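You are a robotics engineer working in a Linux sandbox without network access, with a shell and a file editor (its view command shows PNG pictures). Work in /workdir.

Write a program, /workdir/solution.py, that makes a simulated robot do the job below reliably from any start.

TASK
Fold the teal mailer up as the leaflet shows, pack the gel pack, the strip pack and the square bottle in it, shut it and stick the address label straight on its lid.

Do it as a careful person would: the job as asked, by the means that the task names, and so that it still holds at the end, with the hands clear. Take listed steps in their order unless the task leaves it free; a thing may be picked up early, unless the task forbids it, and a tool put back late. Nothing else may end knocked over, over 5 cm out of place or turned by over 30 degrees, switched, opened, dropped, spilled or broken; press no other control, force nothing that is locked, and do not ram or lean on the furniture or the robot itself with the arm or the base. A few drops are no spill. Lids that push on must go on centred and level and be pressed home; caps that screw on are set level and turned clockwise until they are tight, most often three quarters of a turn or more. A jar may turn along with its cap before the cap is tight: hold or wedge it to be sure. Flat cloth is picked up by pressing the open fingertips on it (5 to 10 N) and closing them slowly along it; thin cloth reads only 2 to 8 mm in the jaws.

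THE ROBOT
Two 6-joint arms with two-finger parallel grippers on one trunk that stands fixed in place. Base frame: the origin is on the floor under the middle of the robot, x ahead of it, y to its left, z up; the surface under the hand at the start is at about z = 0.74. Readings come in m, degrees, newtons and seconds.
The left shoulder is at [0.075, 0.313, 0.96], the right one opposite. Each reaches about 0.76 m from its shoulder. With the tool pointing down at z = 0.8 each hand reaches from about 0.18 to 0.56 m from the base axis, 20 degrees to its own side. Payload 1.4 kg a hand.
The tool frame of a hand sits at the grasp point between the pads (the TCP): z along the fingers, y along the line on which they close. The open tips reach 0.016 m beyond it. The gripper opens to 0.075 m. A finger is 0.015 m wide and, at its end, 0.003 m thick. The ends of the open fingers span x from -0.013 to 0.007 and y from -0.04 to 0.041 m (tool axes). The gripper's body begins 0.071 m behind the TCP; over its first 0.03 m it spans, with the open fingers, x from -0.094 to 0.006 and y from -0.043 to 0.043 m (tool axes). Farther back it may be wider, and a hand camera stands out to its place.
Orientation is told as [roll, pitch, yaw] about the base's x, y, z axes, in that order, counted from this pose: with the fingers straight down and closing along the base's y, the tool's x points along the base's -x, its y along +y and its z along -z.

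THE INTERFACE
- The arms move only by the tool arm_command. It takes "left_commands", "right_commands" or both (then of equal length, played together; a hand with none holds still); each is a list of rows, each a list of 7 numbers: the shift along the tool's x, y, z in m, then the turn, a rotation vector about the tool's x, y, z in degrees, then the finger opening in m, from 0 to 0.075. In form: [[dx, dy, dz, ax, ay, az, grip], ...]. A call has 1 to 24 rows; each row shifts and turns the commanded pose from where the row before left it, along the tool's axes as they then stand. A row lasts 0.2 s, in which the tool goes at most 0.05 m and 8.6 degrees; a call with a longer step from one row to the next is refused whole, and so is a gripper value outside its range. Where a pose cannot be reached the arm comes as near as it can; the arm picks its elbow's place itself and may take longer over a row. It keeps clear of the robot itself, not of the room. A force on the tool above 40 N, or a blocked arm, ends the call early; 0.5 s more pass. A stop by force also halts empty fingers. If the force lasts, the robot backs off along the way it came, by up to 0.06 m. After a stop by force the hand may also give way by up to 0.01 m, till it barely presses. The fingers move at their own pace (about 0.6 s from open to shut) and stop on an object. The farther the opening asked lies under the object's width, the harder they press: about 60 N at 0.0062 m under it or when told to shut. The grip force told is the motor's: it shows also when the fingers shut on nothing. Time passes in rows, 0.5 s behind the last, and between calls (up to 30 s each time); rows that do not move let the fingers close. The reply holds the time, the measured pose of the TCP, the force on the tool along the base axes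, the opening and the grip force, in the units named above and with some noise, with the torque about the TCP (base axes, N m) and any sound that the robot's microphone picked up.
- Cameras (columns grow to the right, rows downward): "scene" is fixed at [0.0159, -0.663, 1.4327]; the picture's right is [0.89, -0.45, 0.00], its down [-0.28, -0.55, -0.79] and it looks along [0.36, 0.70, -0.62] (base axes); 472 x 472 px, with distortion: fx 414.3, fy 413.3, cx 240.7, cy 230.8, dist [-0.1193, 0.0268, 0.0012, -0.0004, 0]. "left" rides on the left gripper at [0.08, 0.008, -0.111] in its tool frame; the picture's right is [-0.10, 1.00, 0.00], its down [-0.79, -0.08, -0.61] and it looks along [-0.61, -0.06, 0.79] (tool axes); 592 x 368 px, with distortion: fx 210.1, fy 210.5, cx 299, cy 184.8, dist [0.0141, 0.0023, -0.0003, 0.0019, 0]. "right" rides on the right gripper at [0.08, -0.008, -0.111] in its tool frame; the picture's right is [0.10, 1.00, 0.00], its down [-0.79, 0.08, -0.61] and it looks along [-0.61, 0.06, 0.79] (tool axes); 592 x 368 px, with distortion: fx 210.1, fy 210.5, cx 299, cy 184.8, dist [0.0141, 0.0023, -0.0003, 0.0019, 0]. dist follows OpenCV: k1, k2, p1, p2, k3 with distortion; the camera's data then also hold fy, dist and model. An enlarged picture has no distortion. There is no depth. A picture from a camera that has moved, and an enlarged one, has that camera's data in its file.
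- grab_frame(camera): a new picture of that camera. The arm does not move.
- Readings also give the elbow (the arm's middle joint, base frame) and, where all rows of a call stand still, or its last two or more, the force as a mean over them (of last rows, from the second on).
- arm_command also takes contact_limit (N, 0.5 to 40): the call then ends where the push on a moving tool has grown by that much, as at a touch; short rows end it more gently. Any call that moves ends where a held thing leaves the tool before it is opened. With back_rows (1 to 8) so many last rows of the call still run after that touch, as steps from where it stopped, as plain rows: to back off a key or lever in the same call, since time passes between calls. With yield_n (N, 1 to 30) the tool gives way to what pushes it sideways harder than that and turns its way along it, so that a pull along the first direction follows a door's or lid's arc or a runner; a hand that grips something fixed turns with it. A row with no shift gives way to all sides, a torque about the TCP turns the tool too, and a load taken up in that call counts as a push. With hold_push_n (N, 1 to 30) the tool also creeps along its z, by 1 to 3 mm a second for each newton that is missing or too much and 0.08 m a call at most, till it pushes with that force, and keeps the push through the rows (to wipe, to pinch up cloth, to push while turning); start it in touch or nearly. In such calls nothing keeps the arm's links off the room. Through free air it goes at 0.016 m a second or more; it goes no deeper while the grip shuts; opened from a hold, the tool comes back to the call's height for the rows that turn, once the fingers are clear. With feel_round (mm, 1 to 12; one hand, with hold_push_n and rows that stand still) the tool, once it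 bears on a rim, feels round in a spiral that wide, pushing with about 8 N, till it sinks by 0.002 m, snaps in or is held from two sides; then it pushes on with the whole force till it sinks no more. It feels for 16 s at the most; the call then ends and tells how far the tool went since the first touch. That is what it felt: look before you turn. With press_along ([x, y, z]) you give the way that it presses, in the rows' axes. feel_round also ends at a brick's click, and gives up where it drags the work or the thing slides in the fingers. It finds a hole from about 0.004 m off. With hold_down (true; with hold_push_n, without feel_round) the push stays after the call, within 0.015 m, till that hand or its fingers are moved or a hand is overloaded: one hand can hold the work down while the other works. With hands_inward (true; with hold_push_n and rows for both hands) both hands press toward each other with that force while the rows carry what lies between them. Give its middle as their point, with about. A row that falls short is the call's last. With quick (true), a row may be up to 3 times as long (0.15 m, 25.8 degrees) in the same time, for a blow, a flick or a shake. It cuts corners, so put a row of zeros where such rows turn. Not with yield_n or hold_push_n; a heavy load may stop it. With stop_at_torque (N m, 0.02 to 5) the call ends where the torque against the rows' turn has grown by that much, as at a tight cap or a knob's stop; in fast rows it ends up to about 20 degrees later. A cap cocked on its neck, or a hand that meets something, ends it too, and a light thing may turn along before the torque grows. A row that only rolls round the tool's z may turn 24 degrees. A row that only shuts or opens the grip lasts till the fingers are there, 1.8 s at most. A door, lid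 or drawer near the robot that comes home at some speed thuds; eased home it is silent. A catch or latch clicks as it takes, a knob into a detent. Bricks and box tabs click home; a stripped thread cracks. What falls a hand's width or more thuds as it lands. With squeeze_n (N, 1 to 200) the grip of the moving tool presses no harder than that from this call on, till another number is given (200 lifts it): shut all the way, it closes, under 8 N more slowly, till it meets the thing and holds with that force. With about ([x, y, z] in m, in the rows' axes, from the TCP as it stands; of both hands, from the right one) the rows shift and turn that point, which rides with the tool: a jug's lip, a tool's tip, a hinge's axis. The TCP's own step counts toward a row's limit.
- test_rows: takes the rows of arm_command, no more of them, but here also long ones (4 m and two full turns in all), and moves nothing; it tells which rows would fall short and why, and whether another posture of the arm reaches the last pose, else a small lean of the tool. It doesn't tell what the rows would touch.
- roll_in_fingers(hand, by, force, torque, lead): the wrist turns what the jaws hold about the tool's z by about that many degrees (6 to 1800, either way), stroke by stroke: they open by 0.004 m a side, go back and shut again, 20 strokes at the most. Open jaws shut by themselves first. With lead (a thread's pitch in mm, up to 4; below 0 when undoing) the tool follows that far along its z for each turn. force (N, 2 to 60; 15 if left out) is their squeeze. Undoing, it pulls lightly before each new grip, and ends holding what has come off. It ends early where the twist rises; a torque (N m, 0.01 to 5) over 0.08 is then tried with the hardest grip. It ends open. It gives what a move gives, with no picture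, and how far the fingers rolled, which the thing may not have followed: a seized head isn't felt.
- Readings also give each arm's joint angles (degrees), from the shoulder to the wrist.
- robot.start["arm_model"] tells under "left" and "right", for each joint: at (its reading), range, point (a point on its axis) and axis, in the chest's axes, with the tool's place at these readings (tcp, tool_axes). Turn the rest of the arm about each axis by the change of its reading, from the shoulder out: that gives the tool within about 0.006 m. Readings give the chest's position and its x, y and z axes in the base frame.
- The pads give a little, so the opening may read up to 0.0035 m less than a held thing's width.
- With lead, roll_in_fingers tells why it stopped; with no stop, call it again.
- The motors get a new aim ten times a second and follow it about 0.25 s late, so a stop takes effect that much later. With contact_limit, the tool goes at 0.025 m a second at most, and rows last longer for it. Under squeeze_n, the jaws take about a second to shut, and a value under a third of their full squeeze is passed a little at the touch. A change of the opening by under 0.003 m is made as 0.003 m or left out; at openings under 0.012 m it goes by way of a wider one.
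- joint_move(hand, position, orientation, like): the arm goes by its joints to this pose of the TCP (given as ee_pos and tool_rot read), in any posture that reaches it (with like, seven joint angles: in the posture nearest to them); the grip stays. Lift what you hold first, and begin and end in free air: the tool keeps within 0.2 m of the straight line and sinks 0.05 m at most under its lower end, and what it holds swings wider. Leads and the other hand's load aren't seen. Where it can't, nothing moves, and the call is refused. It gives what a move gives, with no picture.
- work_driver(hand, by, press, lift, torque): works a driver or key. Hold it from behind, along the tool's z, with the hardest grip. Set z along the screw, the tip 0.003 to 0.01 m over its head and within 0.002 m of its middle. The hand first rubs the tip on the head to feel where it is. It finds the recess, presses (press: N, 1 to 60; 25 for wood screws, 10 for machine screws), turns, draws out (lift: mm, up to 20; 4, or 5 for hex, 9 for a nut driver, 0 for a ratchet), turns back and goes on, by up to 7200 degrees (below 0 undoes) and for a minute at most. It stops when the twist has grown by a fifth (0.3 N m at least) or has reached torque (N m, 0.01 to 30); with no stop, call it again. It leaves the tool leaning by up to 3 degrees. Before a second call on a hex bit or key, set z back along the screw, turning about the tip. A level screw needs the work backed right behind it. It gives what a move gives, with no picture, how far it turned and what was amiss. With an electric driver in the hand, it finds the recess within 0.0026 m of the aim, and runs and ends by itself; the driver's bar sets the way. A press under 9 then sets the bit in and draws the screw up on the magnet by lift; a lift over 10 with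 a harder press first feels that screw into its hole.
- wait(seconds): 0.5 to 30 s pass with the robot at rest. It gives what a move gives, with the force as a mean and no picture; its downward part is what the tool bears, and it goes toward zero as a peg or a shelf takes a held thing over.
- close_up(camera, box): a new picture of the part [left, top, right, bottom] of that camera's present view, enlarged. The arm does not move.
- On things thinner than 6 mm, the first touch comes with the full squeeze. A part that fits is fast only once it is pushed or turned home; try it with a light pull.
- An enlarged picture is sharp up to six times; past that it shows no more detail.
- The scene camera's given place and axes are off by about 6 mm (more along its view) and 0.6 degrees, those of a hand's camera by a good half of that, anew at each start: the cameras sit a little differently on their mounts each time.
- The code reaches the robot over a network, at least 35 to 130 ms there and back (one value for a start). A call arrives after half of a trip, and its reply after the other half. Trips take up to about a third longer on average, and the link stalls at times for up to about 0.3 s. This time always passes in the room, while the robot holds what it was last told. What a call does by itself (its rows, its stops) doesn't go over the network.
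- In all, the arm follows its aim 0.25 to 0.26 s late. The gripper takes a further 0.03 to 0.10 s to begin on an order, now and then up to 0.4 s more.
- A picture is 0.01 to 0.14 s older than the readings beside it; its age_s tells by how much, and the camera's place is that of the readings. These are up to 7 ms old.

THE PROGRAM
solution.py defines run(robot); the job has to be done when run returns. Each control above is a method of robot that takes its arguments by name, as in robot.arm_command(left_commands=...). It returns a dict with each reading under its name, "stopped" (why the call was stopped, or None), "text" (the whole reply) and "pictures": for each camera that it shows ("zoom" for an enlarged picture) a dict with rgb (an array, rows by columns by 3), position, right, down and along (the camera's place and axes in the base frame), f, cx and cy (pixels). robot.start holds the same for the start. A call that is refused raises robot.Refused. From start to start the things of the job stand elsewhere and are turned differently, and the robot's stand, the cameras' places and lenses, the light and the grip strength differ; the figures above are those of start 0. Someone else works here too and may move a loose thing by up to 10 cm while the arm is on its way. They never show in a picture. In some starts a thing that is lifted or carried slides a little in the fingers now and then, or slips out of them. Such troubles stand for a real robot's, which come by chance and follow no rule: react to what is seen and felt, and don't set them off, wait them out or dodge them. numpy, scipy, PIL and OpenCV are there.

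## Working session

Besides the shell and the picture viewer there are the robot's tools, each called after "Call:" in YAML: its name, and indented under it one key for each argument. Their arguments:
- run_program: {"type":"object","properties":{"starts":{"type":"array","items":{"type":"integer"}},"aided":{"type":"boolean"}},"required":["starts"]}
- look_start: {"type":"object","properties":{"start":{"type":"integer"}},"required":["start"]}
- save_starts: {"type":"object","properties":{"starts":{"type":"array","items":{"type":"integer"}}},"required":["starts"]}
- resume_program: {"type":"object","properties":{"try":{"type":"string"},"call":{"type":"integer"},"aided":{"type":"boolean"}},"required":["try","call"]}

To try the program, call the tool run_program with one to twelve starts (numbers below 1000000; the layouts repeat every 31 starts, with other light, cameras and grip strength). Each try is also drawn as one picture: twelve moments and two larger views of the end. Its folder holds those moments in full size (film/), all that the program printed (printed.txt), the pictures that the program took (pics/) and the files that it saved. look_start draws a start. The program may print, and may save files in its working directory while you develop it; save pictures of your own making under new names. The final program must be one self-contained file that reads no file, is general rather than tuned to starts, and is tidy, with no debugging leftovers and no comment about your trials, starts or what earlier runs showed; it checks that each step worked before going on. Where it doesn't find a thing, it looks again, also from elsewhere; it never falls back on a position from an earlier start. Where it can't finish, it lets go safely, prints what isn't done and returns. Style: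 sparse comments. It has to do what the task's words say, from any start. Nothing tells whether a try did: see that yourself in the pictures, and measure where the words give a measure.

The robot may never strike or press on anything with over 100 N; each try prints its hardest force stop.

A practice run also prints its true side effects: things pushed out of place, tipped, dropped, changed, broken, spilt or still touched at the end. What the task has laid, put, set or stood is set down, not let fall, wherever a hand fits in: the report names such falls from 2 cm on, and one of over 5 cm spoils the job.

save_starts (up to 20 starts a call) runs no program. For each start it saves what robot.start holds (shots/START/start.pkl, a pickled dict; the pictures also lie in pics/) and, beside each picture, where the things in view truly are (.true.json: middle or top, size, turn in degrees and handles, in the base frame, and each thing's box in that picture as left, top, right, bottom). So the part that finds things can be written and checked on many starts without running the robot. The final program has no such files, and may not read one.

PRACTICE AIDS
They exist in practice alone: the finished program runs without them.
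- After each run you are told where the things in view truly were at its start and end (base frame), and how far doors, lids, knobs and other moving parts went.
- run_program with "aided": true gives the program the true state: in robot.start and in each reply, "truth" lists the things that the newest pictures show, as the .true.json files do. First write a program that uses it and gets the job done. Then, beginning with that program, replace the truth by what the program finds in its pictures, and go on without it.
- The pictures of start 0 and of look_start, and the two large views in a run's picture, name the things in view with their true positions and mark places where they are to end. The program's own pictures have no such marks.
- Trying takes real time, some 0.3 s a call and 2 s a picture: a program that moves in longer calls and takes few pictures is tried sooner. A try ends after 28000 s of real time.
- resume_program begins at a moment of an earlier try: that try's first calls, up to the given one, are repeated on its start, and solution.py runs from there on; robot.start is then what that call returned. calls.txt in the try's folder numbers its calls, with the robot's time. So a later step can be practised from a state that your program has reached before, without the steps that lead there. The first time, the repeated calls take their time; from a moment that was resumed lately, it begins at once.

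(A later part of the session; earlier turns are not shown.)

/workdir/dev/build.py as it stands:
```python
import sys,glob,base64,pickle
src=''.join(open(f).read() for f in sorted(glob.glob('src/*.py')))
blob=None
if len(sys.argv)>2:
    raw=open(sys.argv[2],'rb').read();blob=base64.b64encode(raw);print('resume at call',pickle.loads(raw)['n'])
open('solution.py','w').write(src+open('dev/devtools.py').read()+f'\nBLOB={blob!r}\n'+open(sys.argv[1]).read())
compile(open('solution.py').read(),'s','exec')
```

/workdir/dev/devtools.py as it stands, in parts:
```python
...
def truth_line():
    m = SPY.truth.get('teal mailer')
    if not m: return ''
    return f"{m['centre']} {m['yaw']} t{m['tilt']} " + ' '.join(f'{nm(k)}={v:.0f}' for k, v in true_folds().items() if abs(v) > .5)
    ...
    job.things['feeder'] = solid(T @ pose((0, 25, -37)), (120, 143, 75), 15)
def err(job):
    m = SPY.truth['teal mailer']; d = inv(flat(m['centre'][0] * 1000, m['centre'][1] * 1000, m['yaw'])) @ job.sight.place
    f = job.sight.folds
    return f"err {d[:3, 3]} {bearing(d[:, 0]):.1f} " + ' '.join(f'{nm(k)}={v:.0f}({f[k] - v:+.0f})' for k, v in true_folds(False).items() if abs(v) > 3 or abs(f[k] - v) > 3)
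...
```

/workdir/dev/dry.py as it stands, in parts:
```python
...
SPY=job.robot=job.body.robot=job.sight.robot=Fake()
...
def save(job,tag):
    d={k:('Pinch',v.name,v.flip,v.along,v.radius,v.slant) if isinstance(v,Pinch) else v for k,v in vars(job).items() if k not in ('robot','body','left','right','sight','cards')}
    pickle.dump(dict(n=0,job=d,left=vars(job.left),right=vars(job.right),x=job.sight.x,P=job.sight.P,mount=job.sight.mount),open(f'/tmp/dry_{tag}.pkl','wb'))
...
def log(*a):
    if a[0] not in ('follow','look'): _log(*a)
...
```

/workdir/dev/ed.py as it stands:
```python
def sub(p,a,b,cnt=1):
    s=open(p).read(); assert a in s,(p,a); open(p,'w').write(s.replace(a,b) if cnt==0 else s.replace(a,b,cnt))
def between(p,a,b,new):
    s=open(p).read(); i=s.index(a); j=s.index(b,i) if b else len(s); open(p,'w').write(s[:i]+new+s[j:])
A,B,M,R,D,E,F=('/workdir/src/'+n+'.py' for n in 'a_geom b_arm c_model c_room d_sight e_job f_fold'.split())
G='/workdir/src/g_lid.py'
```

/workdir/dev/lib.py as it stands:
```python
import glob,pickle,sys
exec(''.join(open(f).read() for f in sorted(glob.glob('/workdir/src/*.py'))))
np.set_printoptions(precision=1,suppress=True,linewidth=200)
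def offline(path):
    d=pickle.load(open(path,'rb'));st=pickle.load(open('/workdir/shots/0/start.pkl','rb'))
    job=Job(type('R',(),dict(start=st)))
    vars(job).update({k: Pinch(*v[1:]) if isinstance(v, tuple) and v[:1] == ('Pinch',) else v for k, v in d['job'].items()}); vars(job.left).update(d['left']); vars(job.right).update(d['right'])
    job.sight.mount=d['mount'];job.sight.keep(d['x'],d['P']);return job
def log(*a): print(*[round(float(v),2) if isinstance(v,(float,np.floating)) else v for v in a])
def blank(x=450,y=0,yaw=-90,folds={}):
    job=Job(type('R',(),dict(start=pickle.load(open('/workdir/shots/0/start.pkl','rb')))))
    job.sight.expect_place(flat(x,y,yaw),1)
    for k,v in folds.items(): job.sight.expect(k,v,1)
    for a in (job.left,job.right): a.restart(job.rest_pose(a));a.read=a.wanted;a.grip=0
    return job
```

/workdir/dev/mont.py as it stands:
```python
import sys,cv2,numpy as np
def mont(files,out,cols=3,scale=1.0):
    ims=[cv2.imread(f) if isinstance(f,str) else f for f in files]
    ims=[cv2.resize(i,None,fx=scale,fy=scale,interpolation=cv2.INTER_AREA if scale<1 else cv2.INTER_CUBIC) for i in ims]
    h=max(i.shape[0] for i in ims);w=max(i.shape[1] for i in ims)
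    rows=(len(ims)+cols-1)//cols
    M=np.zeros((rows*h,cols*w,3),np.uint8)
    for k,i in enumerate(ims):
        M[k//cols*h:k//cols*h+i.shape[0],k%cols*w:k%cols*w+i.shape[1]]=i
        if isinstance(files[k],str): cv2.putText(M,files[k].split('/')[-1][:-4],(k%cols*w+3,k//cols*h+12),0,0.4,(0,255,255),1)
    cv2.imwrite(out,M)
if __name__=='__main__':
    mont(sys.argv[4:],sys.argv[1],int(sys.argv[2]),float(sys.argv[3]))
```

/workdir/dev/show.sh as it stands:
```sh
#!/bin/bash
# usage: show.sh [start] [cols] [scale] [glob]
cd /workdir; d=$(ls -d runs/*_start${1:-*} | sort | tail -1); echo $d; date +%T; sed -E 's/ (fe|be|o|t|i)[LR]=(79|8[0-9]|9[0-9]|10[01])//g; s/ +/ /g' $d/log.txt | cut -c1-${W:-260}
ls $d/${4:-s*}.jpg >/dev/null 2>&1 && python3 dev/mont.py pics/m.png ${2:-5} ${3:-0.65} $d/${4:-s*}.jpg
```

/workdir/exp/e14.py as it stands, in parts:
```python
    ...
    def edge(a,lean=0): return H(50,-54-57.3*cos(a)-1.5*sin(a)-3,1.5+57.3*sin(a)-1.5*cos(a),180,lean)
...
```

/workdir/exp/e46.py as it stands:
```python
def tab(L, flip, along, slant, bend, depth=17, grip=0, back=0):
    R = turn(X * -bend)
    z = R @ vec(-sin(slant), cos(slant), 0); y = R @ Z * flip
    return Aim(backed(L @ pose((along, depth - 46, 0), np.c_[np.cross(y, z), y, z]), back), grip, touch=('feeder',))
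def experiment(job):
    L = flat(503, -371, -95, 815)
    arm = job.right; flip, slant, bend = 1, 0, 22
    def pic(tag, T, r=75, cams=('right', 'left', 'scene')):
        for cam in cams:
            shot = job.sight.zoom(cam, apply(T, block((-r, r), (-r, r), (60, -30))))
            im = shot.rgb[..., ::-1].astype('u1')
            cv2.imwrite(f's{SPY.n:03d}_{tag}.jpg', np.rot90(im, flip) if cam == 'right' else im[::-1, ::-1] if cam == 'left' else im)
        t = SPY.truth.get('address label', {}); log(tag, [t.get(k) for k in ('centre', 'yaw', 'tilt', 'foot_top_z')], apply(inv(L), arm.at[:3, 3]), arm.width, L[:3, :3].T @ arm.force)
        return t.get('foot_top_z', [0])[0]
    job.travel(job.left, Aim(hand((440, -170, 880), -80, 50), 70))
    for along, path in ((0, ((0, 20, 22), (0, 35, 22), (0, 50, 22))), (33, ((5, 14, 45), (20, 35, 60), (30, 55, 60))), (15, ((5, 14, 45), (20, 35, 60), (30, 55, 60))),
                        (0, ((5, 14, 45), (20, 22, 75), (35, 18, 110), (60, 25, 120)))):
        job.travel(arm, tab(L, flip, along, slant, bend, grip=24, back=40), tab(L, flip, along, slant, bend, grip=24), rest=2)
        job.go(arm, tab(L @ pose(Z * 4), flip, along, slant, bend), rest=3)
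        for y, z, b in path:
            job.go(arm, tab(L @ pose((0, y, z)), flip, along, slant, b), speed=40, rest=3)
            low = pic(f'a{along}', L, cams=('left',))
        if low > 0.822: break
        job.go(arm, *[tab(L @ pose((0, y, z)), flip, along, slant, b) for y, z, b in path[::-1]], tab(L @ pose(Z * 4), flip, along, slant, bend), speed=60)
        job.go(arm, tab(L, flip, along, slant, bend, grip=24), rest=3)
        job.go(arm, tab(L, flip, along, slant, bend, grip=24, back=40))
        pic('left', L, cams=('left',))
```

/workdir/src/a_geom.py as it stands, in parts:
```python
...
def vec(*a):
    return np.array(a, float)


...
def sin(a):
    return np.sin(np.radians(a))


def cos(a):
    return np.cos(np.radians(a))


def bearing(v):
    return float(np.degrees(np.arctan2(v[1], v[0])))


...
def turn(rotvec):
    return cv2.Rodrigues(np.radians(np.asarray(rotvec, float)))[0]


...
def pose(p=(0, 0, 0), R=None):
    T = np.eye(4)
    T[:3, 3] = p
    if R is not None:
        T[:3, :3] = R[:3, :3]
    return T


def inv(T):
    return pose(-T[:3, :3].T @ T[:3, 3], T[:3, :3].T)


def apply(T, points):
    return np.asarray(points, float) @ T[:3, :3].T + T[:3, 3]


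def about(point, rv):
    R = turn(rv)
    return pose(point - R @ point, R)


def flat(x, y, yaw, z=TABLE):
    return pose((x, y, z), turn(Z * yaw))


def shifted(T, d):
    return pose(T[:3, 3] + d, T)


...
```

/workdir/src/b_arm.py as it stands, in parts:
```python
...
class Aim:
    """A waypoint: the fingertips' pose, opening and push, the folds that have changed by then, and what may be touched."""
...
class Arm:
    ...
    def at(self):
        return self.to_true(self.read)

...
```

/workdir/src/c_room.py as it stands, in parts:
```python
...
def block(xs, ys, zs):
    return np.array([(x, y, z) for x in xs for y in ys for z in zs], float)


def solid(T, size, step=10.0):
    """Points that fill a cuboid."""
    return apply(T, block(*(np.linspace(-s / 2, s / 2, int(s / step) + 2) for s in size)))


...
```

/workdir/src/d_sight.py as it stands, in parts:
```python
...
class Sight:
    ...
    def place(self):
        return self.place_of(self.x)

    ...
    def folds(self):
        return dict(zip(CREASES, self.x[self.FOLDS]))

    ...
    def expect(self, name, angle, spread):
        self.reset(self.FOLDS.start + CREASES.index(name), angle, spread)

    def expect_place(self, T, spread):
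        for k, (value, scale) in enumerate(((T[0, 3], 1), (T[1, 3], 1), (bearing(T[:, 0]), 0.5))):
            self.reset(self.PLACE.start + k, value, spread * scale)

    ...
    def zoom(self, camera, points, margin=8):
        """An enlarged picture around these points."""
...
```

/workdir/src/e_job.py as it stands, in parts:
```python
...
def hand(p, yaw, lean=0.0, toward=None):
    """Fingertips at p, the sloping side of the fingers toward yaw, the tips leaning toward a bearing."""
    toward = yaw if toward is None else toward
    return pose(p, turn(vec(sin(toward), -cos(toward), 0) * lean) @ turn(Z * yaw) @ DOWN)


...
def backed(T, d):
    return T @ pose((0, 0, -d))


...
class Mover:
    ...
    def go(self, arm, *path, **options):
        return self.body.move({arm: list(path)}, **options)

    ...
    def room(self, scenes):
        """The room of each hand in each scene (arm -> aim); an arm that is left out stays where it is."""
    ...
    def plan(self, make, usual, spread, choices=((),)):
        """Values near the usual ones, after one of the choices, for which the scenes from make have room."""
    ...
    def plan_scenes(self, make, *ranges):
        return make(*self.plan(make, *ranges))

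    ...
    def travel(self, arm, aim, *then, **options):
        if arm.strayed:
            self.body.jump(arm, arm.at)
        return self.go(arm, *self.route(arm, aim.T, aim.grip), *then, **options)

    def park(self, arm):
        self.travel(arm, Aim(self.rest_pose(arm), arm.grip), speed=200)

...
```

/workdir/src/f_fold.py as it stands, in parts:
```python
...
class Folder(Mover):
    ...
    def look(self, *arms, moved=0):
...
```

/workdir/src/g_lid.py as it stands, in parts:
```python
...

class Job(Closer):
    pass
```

```bash
cd /workdir; d=$(ls -d runs/070*); python3 dev/mont.py pics/m.png 4 0.7 $d/s*.jpg; ls $d/s*.jpg | wc -l
```

```text
9
```

View /workdir/pics/m.png

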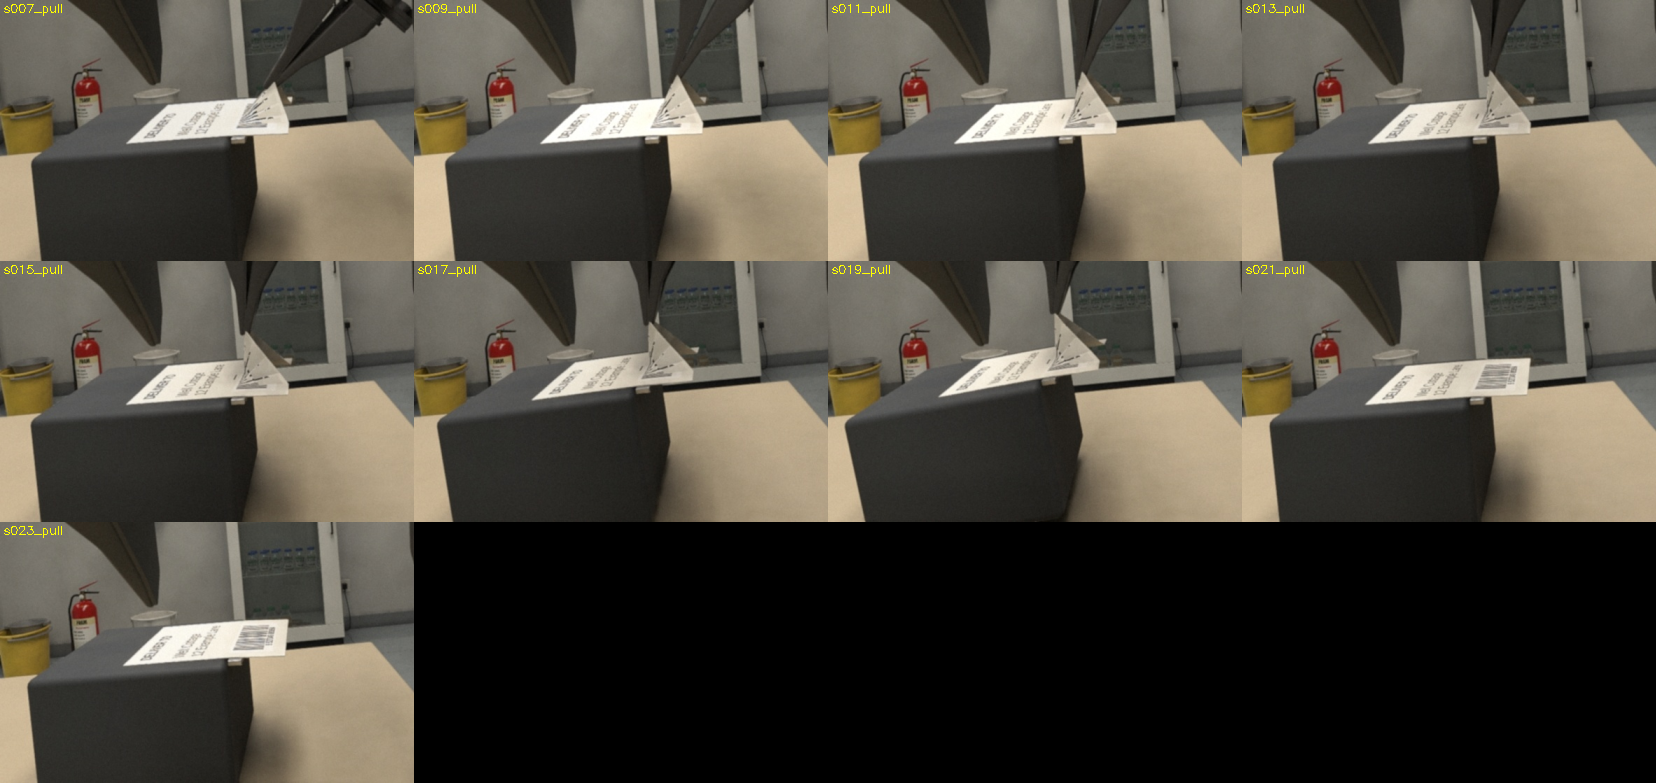

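```bash
cd /workdir; cat > /tmp/t.py <<'E'
exec(open('/workdir/dev/lib.py').read())
job=offline('runs/061_start37/state_cal.pkl')
exec(open('exp/e46.py').read())
L = flat(503, -371, -95, 815)
for along in (0,33,-33):
  for flip in (1,-1):
    print(along,flip,[ (b,round(job.right.room(tab(L @ pose((0, y, z)), flip, along, 0, b).T))) for y,z,b in ((0,0,15),(0,0,22),(0,0,30),(0,50,22),(5,14,45),(20,35,60),(20,22,75),(35,18,110),(60,25,120))], round(job.right.room(tab(L,flip,along,0,22,back=40).T)))
print(job.sight.place[:3,3], job.things.keys())
E
python3 /tmp/t.py
```

```text
0 1 [(15, -7), (22, 10), (30, 24), (22, 20), (45, 36), (60, 39), (75, 39), (110, -44), (120, -113)] 7
0 -1 [(15, -11), (22, 6), (30, 21), (22, 18), (45, 30), (60, 30), (75, 30), (110, -39), (120, -109)] 2
33 1 [(15, -3), (22, 13), (30, 27), (22, 23), (45, 39), (60, 43), (75, 43), (110, -49), (120, -118)] 12
33 -1 [(15, -11), (22, 6), (30, 22), (22, 18), (45, 25), (60, 25), (75, 25), (110, -39), (120, -109)] 2
-33 1 [(15, -10), (22, 7), (30, 22), (22, 18), (45, 34), (60, 34), (75, 34), (110, -41), (120, -110)] 3
-33 -1 [(15, -10), (22, 7), (30, 22), (22, 18), (45, 34), (60, 34), (75, 34), (110, -41), (120, -110)] 3
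[435.5 -58.1 740. ] dict_keys(['gel pack', 'strip pack', 'square bottle', 'feeder'])
```

```bash
cd /workdir; sed -i 's/((5, 14, 45), (20, 22, 75), (35, 18, 110), (60, 25, 120))/((5, 14, 45), (20, 22, 75), (35, 18, 85), (60, 25, 85))/' exp/e46.py; python3 dev/dry.py exp/e46.py runs/061_start37/state_cal.pkl | tail -3; rm -f s0*.jpg; python3 dev/build.py exp/e46.py runs/061_start37/state_cal.pkl
```

```text
a0 [None, None, None, None] [ 0. 31. 25.] 4 [-0.1 -0.1 -1. ]
left [None, None, None, None] [  0.  -66.1  15. ] 24.0 [ 0.6 -3.3  1.6]
robot time 66 cpu 0.8
resume at call 24
```

Call:
resume_program:
  try: "061_start37"
  call: 24
  aided: true

```text
start 37: the program ran to its end; ended at 110 s after 53 calls; force stops 0; side effects: none; picture: runs/071_start37/film.png
truly, at the start (base frame, m): teal mailer middle [0.43, -0.059, 0.741], turned -93.0 degrees; gel pack middle [0.517, 0.254, 0.748], turned 119.0 degrees; teal mailer inside top [0.434, -0.059, 0.743], turned -93.0 degrees; strip pack middle [0.413, 0.264, 0.748], turned 61.0 degrees; square bottle middle [0.606, 0.359, 0.755], turned 9.0 degrees; address label middle [0.503, -0.371, 0.815], turned -95.0 degrees; manifold lid middle [0.443, 0.724, 0.765], turned -90.0 degrees; label feeder middle [0.54, -0.374, 0.777], turned -95.0 degrees; teal mailer right inner wall middle [0.421, -0.25, 0.741], turned to 0.0 degrees (shut 90.0, open 0.0); teal mailer right wall top middle [0.422, -0.218, 0.741], turned to 0.0 degrees (shut 90.0, open 0.0); teal mailer right front ear middle [0.343, -0.173, 0.741], turned to -0.0 degrees (shut 90.0, open 0.0); teal mailer right outer wall middle [0.424, -0.186, 0.741], turned to -0.0 degrees (shut 90.0, open 0.0); stopcock holder middle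 [0.55, 0.74, 0.748], turned -90.0 degrees; teal mailer right back ear middle [0.506, -0.181, 0.741], turned to 0.0 degrees (shut 90.0, open 0.0)
truly, at the end (base frame, m): teal mailer middle [0.43, -0.059, 0.741], turned -93.0 degrees; gel pack middle [0.517, 0.254, 0.748], turned 119.0 degrees; teal mailer inside top [0.434, -0.059, 0.743], turned -93.0 degrees; strip pack middle [0.413, 0.264, 0.748], turned 61.0 degrees; square bottle middle [0.606, 0.359, 0.755], turned 9.0 degrees; address label middle [0.486, -0.365, 0.815], turned -96.0 degrees; label feeder middle [0.522, -0.372, 0.777], turned -97.0 degrees; teal mailer right inner wall middle [0.421, -0.25, 0.741], turned to 0.0 degrees (shut 90.0, open 0.0); teal mailer right outer wall middle [0.424, -0.186, 0.741], turned to -0.0 degrees (shut 90.0, open 0.0); teal mailer right wall top middle [0.422, -0.218, 0.741], turned to 0.0 degrees (shut 90.0, open 0.0); teal mailer right back ear middle [0.506, -0.181, 0.741], turned to 0.0 degrees (shut 90.0, open 0.0); teal mailer right front ear middle [0.343, -0.173, 0.741], turned to -0.0 degrees (shut 90.0, open 0.0); teal mailer back wall middle [0.513, -0.063, 0.741], turned to -0.0 degrees (shut 90.0, open 0.0); teal mailer front wall middle [0.348, -0.055, 0.741], turned to -0.0 degrees (shut 90.0, open 0.0); teal mailer right lid wing middle [0.59, -0.175, 0.741], turned to 0.0 degrees (shut 90.0, open 0.0); teal mailer lid middle [0.594, -0.067, 0.741], turned to -0.0 degrees (shut 90.0, open 0.0)
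truly, parts that move: teal mailer right inner wall turns from 90 (shut) to 0 (open) degrees: 0 at the start, 0 to 0 on the way, 0 at the end; teal mailer right wall top turns from 90 (shut) to 0 (open) degrees: 0 at the start, 0 to 0 on the way, 0 at the end; teal mailer right front ear turns from 90 (shut) to 0 (open) degrees: -0 at the start, -0 to -0 on the way, -0 at the end; teal mailer right outer wall turns from 90 (shut) to 0 (open) degrees: -0 at the start, -0 to -0 on the way, -0 at the end; teal mailer right back ear turns from 90 (shut) to 0 (open) degrees: 0 at the start, 0 to 0 on the way, 0 at the end; teal mailer left inner wall turns from 90 (shut) to 0 (open) degrees: 0 at the start, 0 to 0 on the way, 0 at the end; teal mailer left front ear turns from 90 (shut) to 0 (open) degrees: -0 at the start, -0 to -0 on the way, -0 at the end; teal mailer left wall top turns from 90 (shut) to 0 (open) degrees: 0 at the start, 0 to 0 on the way, 0 at the end
```

```bash
cd /workdir; W=200 dev/show.sh 37 4 0.7
```

```text
runs/071_start37
01:08:20
[7] a0 [[0.502, -0.37, 0.821], -95.0, 0, [0.814, 0.829]] [ 1.9 -28.7 8.8] 0.2 [ 0.7 -6.6 4.8]
[9] a0 [[0.494, -0.369, 0.822], -96.0, 0, [0.814, 0.83]] [ 1.5 -36.6 9.9] 0.2 [ 0.8 -9.4 8.7]
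[11] a0 [[0.485, -0.368, 0.823], -96.0, 0, [0.814, 0.832]] [ 1.1 -44.8 11. ] 0.2 [ 1. -10.2 11.7]
[15] left [[0.49, -0.368, 0.815], -96.0, 0, [0.814, 0.816]] [ -1. -68.1 13.5] 24.2 [ 0.6 -2.6 1.8]
[19] a33 [[0.492, -0.369, 0.826], -95.0, 0, [0.814, 0.838]] [ 34.1 -26.4 5. ] 0.2 [ 0.2 -4.4 4.9]
[21] a33 [[0.503, -0.371, 0.843], -95.0, 30, [0.815, 0.87]] [ 33.1 -11.3 32.6] 0.2 [-0.3 0.6 -0.7]
[23] a33 [[0.51, -0.37, 0.853], -94.0, 54, [0.815, 0.89]] [31.8 0.3 52.9] 0.2 [ 0.2 -0.7 1.3]
[27] left [[0.491, -0.367, 0.816], -95.0, 0, [0.815, 0.817]] [ 31.8 -67.2 13.1] 24.2 [ 0.7 -4. 2.2]
[31] a15 [[0.493, -0.367, 0.826], -95.0, 0, [0.815, 0.838]] [ 15. -26.5 5.2] 0.3 [ 0.5 -2.9 2.9]
[33] a15 [[0.491, -0.366, 0.829], -96.0, 0, [0.815, 0.844]] [ 14.5 -27.7 8.4] 0.3 [ 0.3 -1.8 7.1]
[35] a15 [[0.492, -0.366, 0.832], -96.0, 2, [0.816, 0.848]] [ 14.4 -28.5 18.2] 0.2 [ 0.2 -2. 11.8]
[39] left [[0.486, -0.366, 0.816], -96.0, 0, [0.815, 0.817]] [ 13.3 -67.2 16. ] 24.2 [ 0.8 -3. 1.9]
[43] a0 [[0.488, -0.365, 0.824], -96.0, 0, [0.815, 0.833]] [ -0.4 -30.6 -1.3] 6.6 [ 1. -5.6 7.1]
[45] a0 [[0.489, -0.365, 0.83], -96.0, 0, [0.815, 0.846]] [ -1.5 -28.3 9.4] 0.2 [0.1 1.2 1.5]
[47] a0 [[0.489, -0.365, 0.831], -96.0, 0, [0.815, 0.846]] [ -1.4 -25.6 9.7] 0.2 [-0.1 3.4 0. ]
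[49] a0 [[0.489, -0.365, 0.831], -96.0, 0, [0.815, 0.846]] [ -1.8 -23.4 10.8] 0.2 [-0.3 6.1 1.1]
[53] left [[0.486, -0.365, 0.815], -96.0, 0, [0.815, 0.816]] [ -1.8 -68.4 14.3] 24.2 [ 0.7 -3.9 2.5]
[53] real 103.55 cpu 1.47
```

View /workdir/pics/m.png

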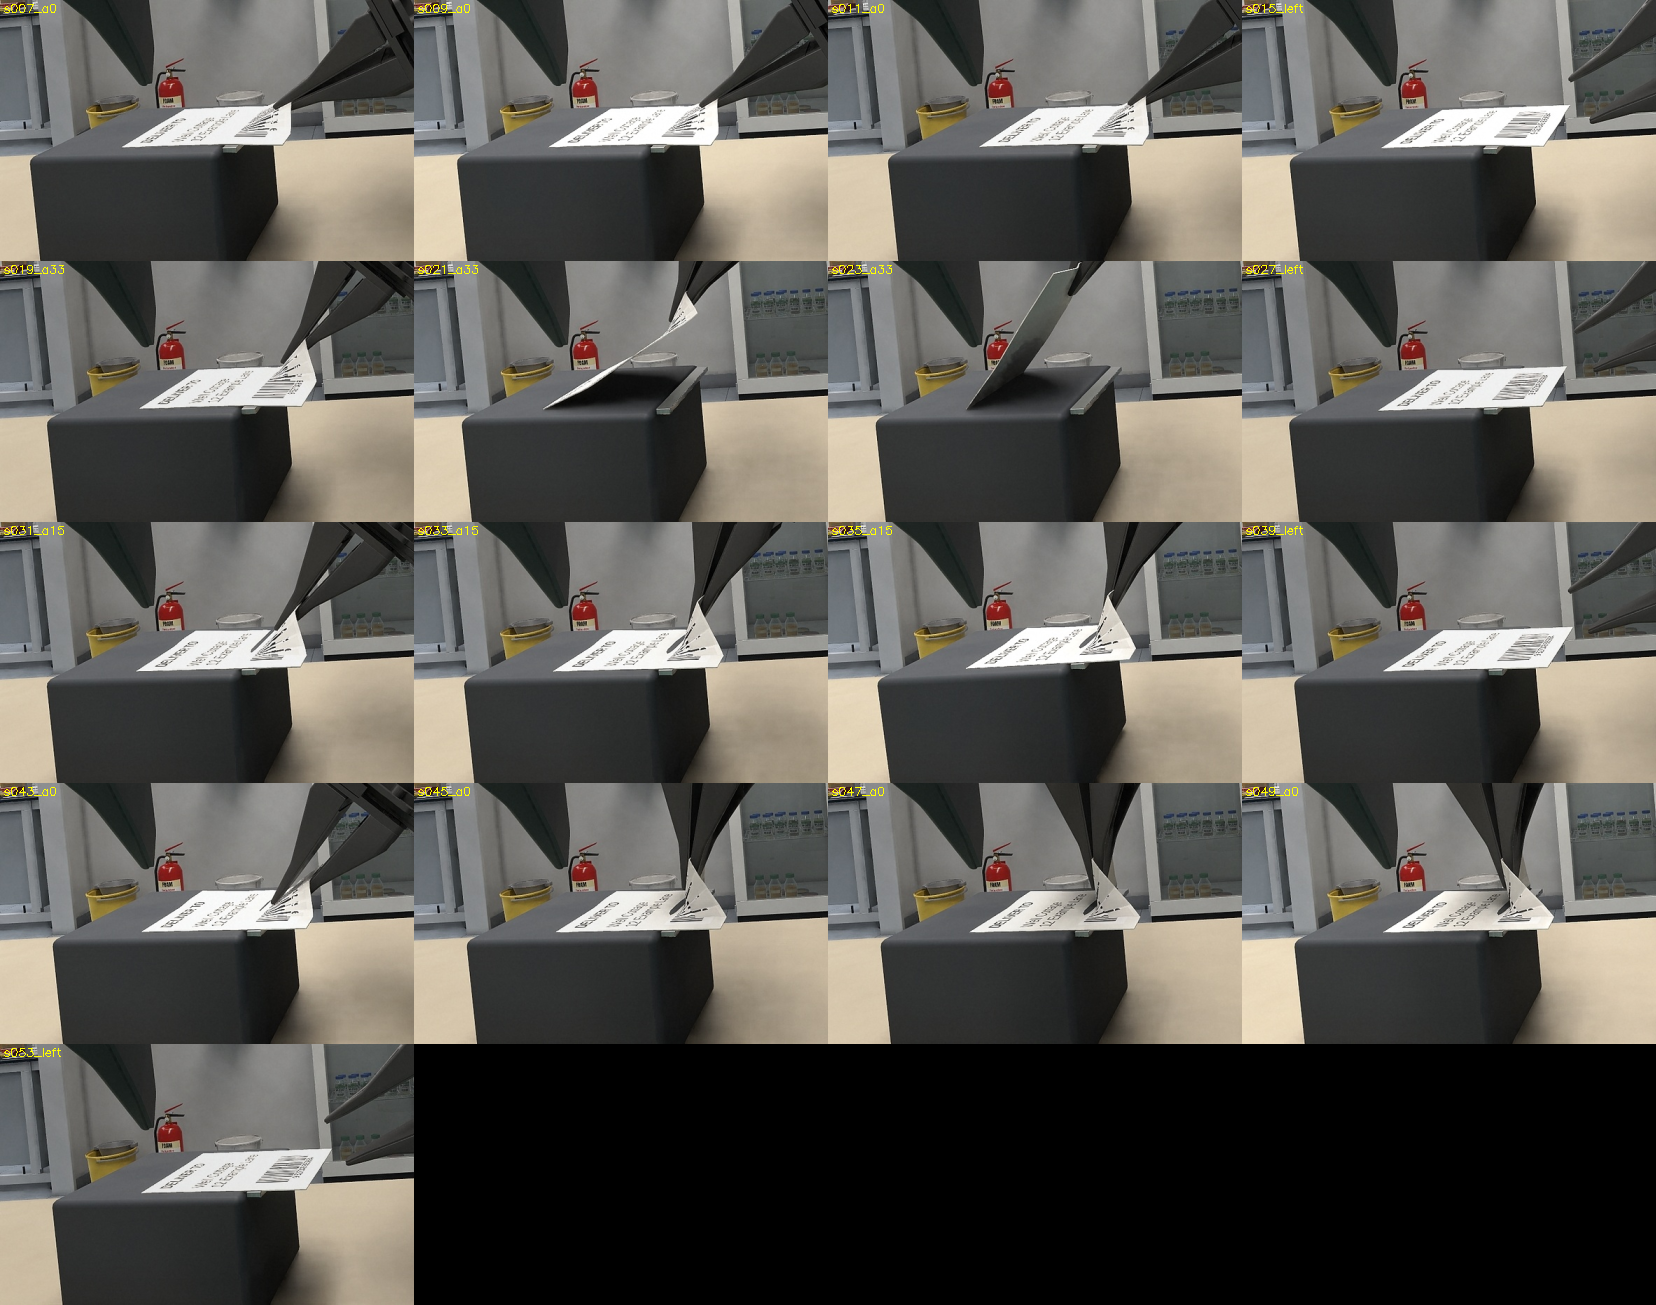

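```bash
cd /workdir; python3 - <<'E'
exec(open('dev/ed.py').read())
sub(G,'''

class Job(Closer):
    pass
''','')
open('src/j_label.py','w').write('''

# ---------------------------------------------------------------- the label

LID_TOP = 61.0


class Corner:
    """A pinch on a corner of the label's free edge. The label's y runs from that edge to the top of the text."""

    def __init__(self, side, flip, slant, bend):
        self.side, self.flip, self.slant, self.bend = side, flip, slant, bend

    def aim(self, label, grip=0, back=0, bend=None, shift=(0, 0)):
        R = turn(X * -(self.bend if bend is None else bend))
        y, z = R @ Z * self.flip, R @ vec(-sin(self.slant), cos(self.slant), 0)
        tip = vec(33 * self.side, shift[0] - 15, shift[1]) - R @ Y * 16
        return Aim(backed(label @ pose(tip, np.c_[np.cross(y, z), y, z]), back), grip, touch=('feeder', 'lid'))

    def peeling(self, label):
        return [self.aim(label, bend=max(bend, self.bend), shift=shift)
                for bend, shift in ((45, (0, 3)), (55, (10, 22)), (55, (25, 50)), (50, (30, 85)))]

    def sloping(self, label, height):
        """The label held straight, its far edge this high over where it is to lie."""
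        return self.aim(shifted(label, Z * height) @ about(Y * 46, X * -self.bend), bend=0)


class Labeller(Closer):
    def stick_label(self):
        arm, helper, label = self.right, self.left, self.label
        lid = self.sight.place @ pose(Z * LID_TOP)

        def labelling(*stance):
            corner = Corner(*stance)
            return [{arm: aim} for aim in (corner.aim(label, 26, 45), corner.aim(label, 26), corner.peeling(label)[-1],
                                           corner.sloping(lid, 15), corner.aim(lid, 12), corner.aim(lid, 12, 45))]

        corner = Corner(*self.plan(labelling, (20, 30), (50, 14), [(s, f) for s in (1, -1) for f in (1, -1)]))

        def helping(yaw, lean, toward, height):
            T = hand(apply(lid, (-15 * corner.side, 15, 0)), yaw, lean, toward)
            return [{helper: Aim(backed(T, height), 0), arm: corner.sloping(lid, 15)},
                    {helper: Aim(T, 0, -Z * 6, touch=('lid',)), arm: corner.aim(lid, 12, 20)}]

        watching, pressing = (scene[helper] for scene in self.plan_scenes(helping, (-45, 20, -45, 90), (60, 20, 60, 20)))
        self.travel(helper, watching)
        self.travel(arm, corner.aim(label, 26, 45), rest=2)
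        self.pic('before', label, ('right',))
        self.go(arm, corner.aim(label, 26), speed=60, rest=2)
        self.go(arm, corner.aim(label), rest=3)
        for aim in corner.peeling(label):
            self.go(arm, aim, speed=30)
            self.pic('peel', label, ('scene',))
        self.travel(arm, corner.sloping(lid, 50), corner.sloping(lid, 15), speed=100, rest=2)
        self.pic('hover', lid, ('scene', 'left', 'right'))
        save(self, 'hover')
        self.go(arm, corner.sloping(lid, 0), speed=25, rest=2)
        self.pic('touch', lid, ('left',))
        self.go(arm, corner.aim(lid, shift=(0, 1)), speed=25, rest=2)
        self.pic('laid', lid, ('left',))
        self.go(helper, backed(pressing.T, 12), rest=1)
        self.go(helper, pressing.T, pressing, speed=30)
        self.go(arm, corner.aim(lid, 12, shift=(0, 6)), rest=3)
        self.pic('open', lid, ('left',))
        self.go(arm, corner.aim(lid, 12, 45, shift=(0, 6)), speed=40)
        self.pic('out', lid, ('left',))
        self.park(arm)
        self.go(helper, backed(pressing.T, 15), speed=60)
        for y in (1, 0, -1):
            for x in (-1, 0, 1)[::1 if y else -1]:
                T = pose(apply(lid, (31 * x, 31 * y, 0)), pressing.T)
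                self.go(helper, shifted(T, Z * 12), T, Aim(T, 0, -Z * 6), Aim(T, 0, -Z * 6), T, shifted(T, Z * 12), speed=60)
        self.go(helper, watching, rest=2)
        self.pic('done', lid, ('left', 'scene'))


class Job(Labeller):
    pass
''')
open('exp/e47.py','w').write('''def experiment(job):
    job.label = L = flat(503, -371, -95, 815)
    job.things['feeder'] = solid(L @ pose((0, 37, -38)), (120, 118, 75), 12)
    job.sight.expect('lid', 90, 1); job.sight.expect('flap', 90, 1); job.sight.expect('back', 90, 1)
    for s in (1, -1): job.sight.expect(('wing', s), 90, 1)
    def pic(tag, T, cams, r=75):
        for cam in cams:
            shot = job.sight.zoom(cam, apply(T, block((-r, r), (-r, r), (70, -10))))
            im = shot.rgb[..., ::-1].astype('u1')
            cv2.imwrite(f's{SPY.n:03d}_{tag}.jpg', im if cam == 'scene' else im[::-1, ::-1])
        t = SPY.truth.get('address label', {}); a = job.right
        log(tag, [t.get(k) for k in ('centre', 'yaw', 'tilt', 'foot_top_z')], apply(inv(T), a.at[:3, 3]), a.width, T[:3, :3].T @ a.force, truth_line()[:40])
    Job.pic = staticmethod(pic)
    job.look(job.left, job.right, moved=10)
    log(job.sight.place[:3, 3], bearing(job.sight.place[:, 0]))
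    job.stick_label()
''')
E
python3 dev/dry.py exp/e47.py runs/069_start6/state_shut.pkl -v | cut -c1-200 | head -50
```

```text
robot time 0 cpu 0.0Traceback (most recent call last):
  File "/workdir/dev/dry.py", line 44, in <module>
    try: experiment(job)
         ~~~~~~~~~~^^^^^
  File "<string>", line 15, in experiment
  File "/workdir/dev/dry.py", line 41, in log
    if a[0] not in ('follow','look'): _log(*a)
       ^^^^^^^^^^^^^^^^^^^^^^^^^^^^^
ValueError: The truth value of an array with more than one element is ambiguous. Use a.any() or a.all()
```

```bash
cd /workdir; sed -i "s/log(job.sight.place\[:3, 3\]/log('box', job.sight.place[:3, 3]/" exp/e47.py; python3 dev/dry.py exp/e47.py runs/069_start6/state_shut.pkl -v | cut -c1-200 | head -40
```

```text
box [401.8  -9.6 740. ] -93.7
plan labelling [ 1. -1. 20. 30.] [12. 64. 33. 50.  6. 50.] 0.0 
plan helping [-45.  20. -45.  90.] [26. 73. 33. 50. 10. 20.] 0.0 
   move 914 ['left'] [ 35. 186.  95.  50.  50.  50.]
   move 914 ['right'] [ 12.  97. 101.  50.  50.  50.]
before [None, None, None, None] [ 48.4 -65.5  29.1] 26.0 [ 0.1 -2.4  1.8] 
   move 1520 ['right'] [ 17.  76. 120.  50.  50.  50.]
   move 1521 ['right'] [ 17.  78. 120.  50.  50.  50.]
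   move 1523 ['right'] [ 15. 105. 174.  50.  50.  50.]
peel [None, None, None, None] [ 33.  -26.3  14.3] 4 [ 0.1  0.1 -0.3] 
   move 1523 ['right'] [ 15. 133. 218.  50.  50.  50.]
peel [None, None, None, None] [ 33.  -14.2  35.1] 4 [-0.1  1.  -1.8] 
   move 1523 ['right'] [ 15. 161. 240.  50.  50.  50.]
peel [None, None, None, None] [33.   0.8 63.1] 4 [ 0.2 -0.9  0.9] 
   move 1523 ['right'] [ 16. 192. 248.  50.  50.  50.]
peel [None, None, None, None] [33.   4.7 97.3] 4 [-0.1 -0.7  1.2] 
   move 914 ['right'] [  3. 109.  76.  50.  48.  12.]
hover [None, None, None, None] [ 33.  -20.7  53.5] 4 [ 0.4 -1.4  1.1] 
   move 1528 ['right'] [30. 94. 63. 50. 39. 30.]
touch [None, None, None, None] [ 33.  -20.7  38.5] 4 [ 0.4 -1.5  1.2] 
   move 1530 ['right'] [29. 65. 34. 50. 11. 50.]
laid [None, None, None, None] [ 33.  -28.9   9. ] 4 [ 0.4 -1.6  1.2] 
   move 1532 ['left'] [ 55. 113. 150.  50.  10.  25.]
   move 1533 ['left'] [ 55. 101. 137.  50.   0.  18.]
   move 1534 ['right'] [29. 70. 38. 50. 11. 16.]
open [None, None, None, None] [ 33.  -28.9  14. ] 12.0 [ 0.9 -2.5  1.4] 
   move 1536 ['right'] [23. 91. 41. 50. 23. 42.]
out [None, None, None, None] [ 48.4 -65.5  35.1] 12.0 [ 0.9 -2.5  1.4] 
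   move 914 ['right'] [ 22. 110.  46.  50.  31.  50.]
   move 1539 ['left'] [ 54. 115. 150.  50.  11.  50.]
   move 1543 ['left'] [ 53. 101. 153.  50.   2.  50.]
   move 1543 ['left'] [ 51. 101. 151.  50.   1.  50.]
   move 1543 ['left'] [ 47. 101. 149.  50.   2.  50.]
   move 1543 ['left'] [ 52. 101. 120.  50.   1.  50.]
   move 1543 ['left'] [ 55. 101. 122.  50.  -0.  50.]
   move 1543 ['left'] [ 57. 101. 124.  50.   1.  50.]
   move 1543 ['left'] [ 60. 101.  95.  50.   2.  50.]
   move 1543 ['left'] [ 58. 101.  93.  50.   1.  50.]
   move 1543 ['left'] [ 55. 101.  92.  50.   1.  50.]
   move 1544 ['left'] [ 44. 186. 173.  50.  50.  50.]
```

```bash
cd /workdir; rm -f s0*.jpg; python3 dev/build.py exp/e47.py runs/069_start6/state_shut.pkl
```

```text
resume at call 335
```

Call:
resume_program:
  try: "069_start6"
  call: 335
  aided: true

```text
start 6: the program ran to its end; ended at 484 s after 4 calls; force stops 0; side effects: none; picture: runs/072_start6/film.png
truly, at the start (base frame, m): teal mailer middle [0.43, -0.059, 0.741], turned -93.0 degrees; gel pack middle [0.517, 0.254, 0.748], turned 119.0 degrees; teal mailer inside top [0.434, -0.059, 0.743], turned -93.0 degrees; strip pack middle [0.413, 0.264, 0.748], turned 61.0 degrees; square bottle middle [0.606, 0.359, 0.755], turned 9.0 degrees; address label middle [0.503, -0.371, 0.815], turned -95.0 degrees; teal mailer right front ear middle [0.343, -0.173, 0.741], turned to -0.0 degrees (shut 90.0, open 0.0); teal mailer front wall middle [0.348, -0.055, 0.741], turned to -0.0 degrees (shut 90.0, open 0.0); teal mailer right outer wall middle [0.424, -0.186, 0.741], turned to -0.0 degrees (shut 90.0, open 0.0); teal mailer right wall top middle [0.422, -0.218, 0.741], turned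 to 0.0 degrees (shut 90.0, open 0.0); teal mailer right inner wall middle [0.421, -0.25, 0.741], turned to 0.0 degrees (shut 90.0, open 0.0); teal mailer left front ear middle [0.354, 0.064, 0.741], turned to -0.0 degrees (shut 90.0, open 0.0); teal mailer right back ear middle [0.506, -0.181, 0.741], turned to 0.0 degrees (shut 90.0, open 0.0); teal mailer back wall middle [0.513, -0.063, 0.741], turned to -0.0 degrees (shut 90.0, open 0.0); teal mailer left outer wall middle [0.436, 0.069, 0.741], turned to -0.0 degrees (shut 90.0, open 0.0); teal mailer left wall top middle [0.438, 0.101, 0.741], turned to 0.0 degrees (shut 90.0, open 0.0)
truly, at the end (base frame, m): gel pack middle [0.516, 0.255, 0.748], turned 120.0 degrees; strip pack middle [0.442, 0.304, 0.748], turned 81.0 degrees; square bottle middle [0.606, 0.359, 0.755], turned 9.0 degrees; address label middle [0.503, -0.371, 0.815], turned -95.0 degrees; teal mailer right wall top middle [0.387, -0.104, 0.8], turned to 80.2 degrees (shut 90.0, open 0.0); teal mailer right front ear middle [0.357, -0.102, 0.769], turned to 89.5 degrees (shut 90.0, open 0.0); teal mailer left wall top middle [0.4, 0.086, 0.8], turned to 79.5 degrees (shut 90.0, open 0.0); teal mailer right outer wall middle [0.387, -0.107, 0.771], turned to 89.6 degrees (shut 90.0, open 0.0); teal mailer right inner wall middle [0.388, -0.1, 0.772], turned to 99.0 degrees (shut 90.0, open 0.0); teal mailer right lid wing middle [0.389, -0.091, 0.777], turned to 103.2 degrees (shut 90.0, open 0.0); teal mailer left outer wall middle [0.4, 0.089, 0.771], turned to 89.6 degrees (shut 90.0, open 0.0); teal mailer left inner wall middle [0.4, 0.082, 0.772], turned to 99.7 degrees (shut 90.0, open 0.0); teal mailer left lid wing middle [0.4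, 0.073, 0.777], turned to 103.3 degrees (shut 90.0, open 0.0); label feeder middle [0.54, -0.374, 0.777], turned -95.0 degrees; teal mailer lid middle [0.394, -0.009, 0.797], turned to 91.3 degrees (shut 90.0, open 0.0); teal mailer front wall middle [0.339, -0.005, 0.77], turned to 89.2 degrees (shut 90.0, open 0.0)
truly, parts that move: teal mailer right front ear turns from 90 (shut) to 0 (open) degrees: -0 at the start, -0 to 89.5 on the way, 89.5 at the end; teal mailer front wall turns from 90 (shut) to 0 (open) degrees: -0 at the start, -0 to 89.2 on the way, 89.2 at the end; teal mailer right outer wall turns from 90 (shut) to 0 (open) degrees: -0 at the start, -0 to 89.6 on the way, 89.6 at the end; teal mailer right wall top turns from 90 (shut) to 0 (open) degrees: 0 at the start, 0 to 80.2 on the way, 80.2 at the end; teal mailer right inner wall turns from 90 (shut) to 0 (open) degrees: 0 at the start, 0 to 99 on the way, 99 at the end; teal mailer left front ear turns from 90 (shut) to 0 (open) degrees: -0 at the start, -0 to -0 on the way, -0 at the end; teal mailer right back ear turns from 90 (shut) to 0 (open) degrees: 0 at the start, 0 to 0 on the way, 0 at the end; teal mailer back wall turns from 90 (shut) to 0 (open) degrees: -0 at the start, -0 to 91.3 on the way, 91.3 at the end
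EXC
```

```bash
cd /workdir; W=200 dev/show.sh 6 5 0.65
```

```text
runs/072_start6
01:10:28
[4] Traceback (most recent call last):
 File "solution.py", line 1620, in run
 experiment(restore(BLOB) if BLOB else Job(SPY))
 ~~~~~~~~~~^^^^^^^^^^^^^^^^^^^^^^^^^^^^^^^^^^^^^
 File "solution.py", line 1687, in experiment
 job.look(job.left, job.right, moved=10)
 ~~~~~~~~^^^^^^^^^^^^^^^^^^^^^^^^^^^^^^^
 File "solution.py", line 995, in look
 log('look', share, err(self))
 ~~~^^^^^^
 File "solution.py", line 1654, in err
 m = SPY.truth['teal mailer']; d = inv(flat(m['centre'][0] * 1000, m['centre'][1] * 1000, m['yaw'])) @ job.sight.place
 ~~~~~~~~~^^^^^^^^^^^^^^^
KeyError: 'teal mailer'

[4] real 2.68 cpu 1.39
```

View /workdir/pics/m.png

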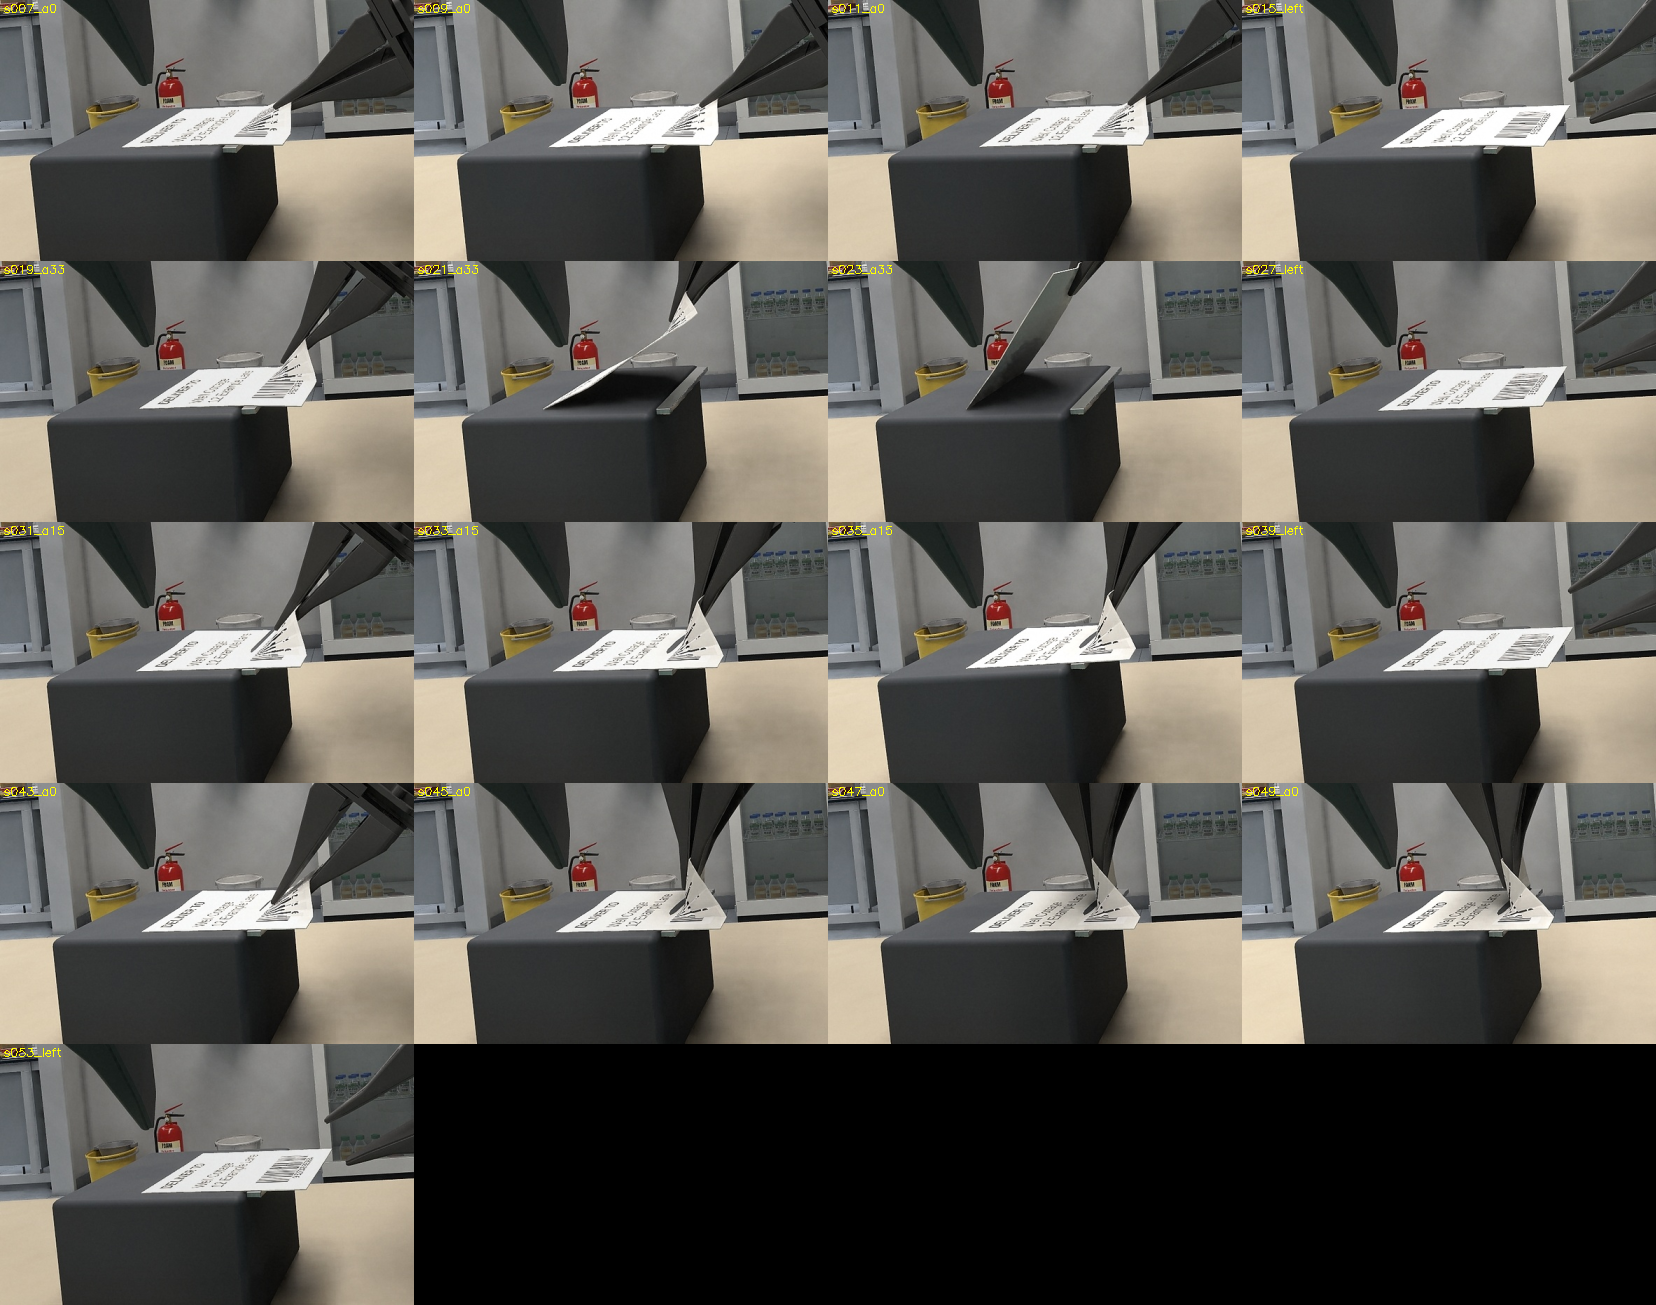

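```bash
cd /workdir; python3 - <<'E'
exec(open('dev/ed.py').read())
sub('dev/devtools.py',"def err(job):\n","def err(job):\n    if 'teal mailer' not in SPY.truth: return ''\n")
sub('src/j_label.py','LID_TOP = 61.0','LID_TOP = 58.5')
sub('exp/e47.py',"    log('box'","    job.sight.expect_place(flat(393.5, -9, -93.7), 1)\n    log('box'")
sub('exp/e47.py',"    job.look(job.left, job.right, moved=10)\n","    job.look(job.left, job.right, moved=10)\n    log('seen', job.sight.place[:3, 3], bearing(job.sight.place[:, 0]), {k: round(v) for k, v in job.sight.folds.items()})\n")
E
sed -i 's#^ls \$d/#rm -f pics/m.png; ls $d/#' dev/show.sh; python3 dev/build.py exp/e47.py runs/069_start6/state_shut.pkl
```

```text
resume at call 335
```

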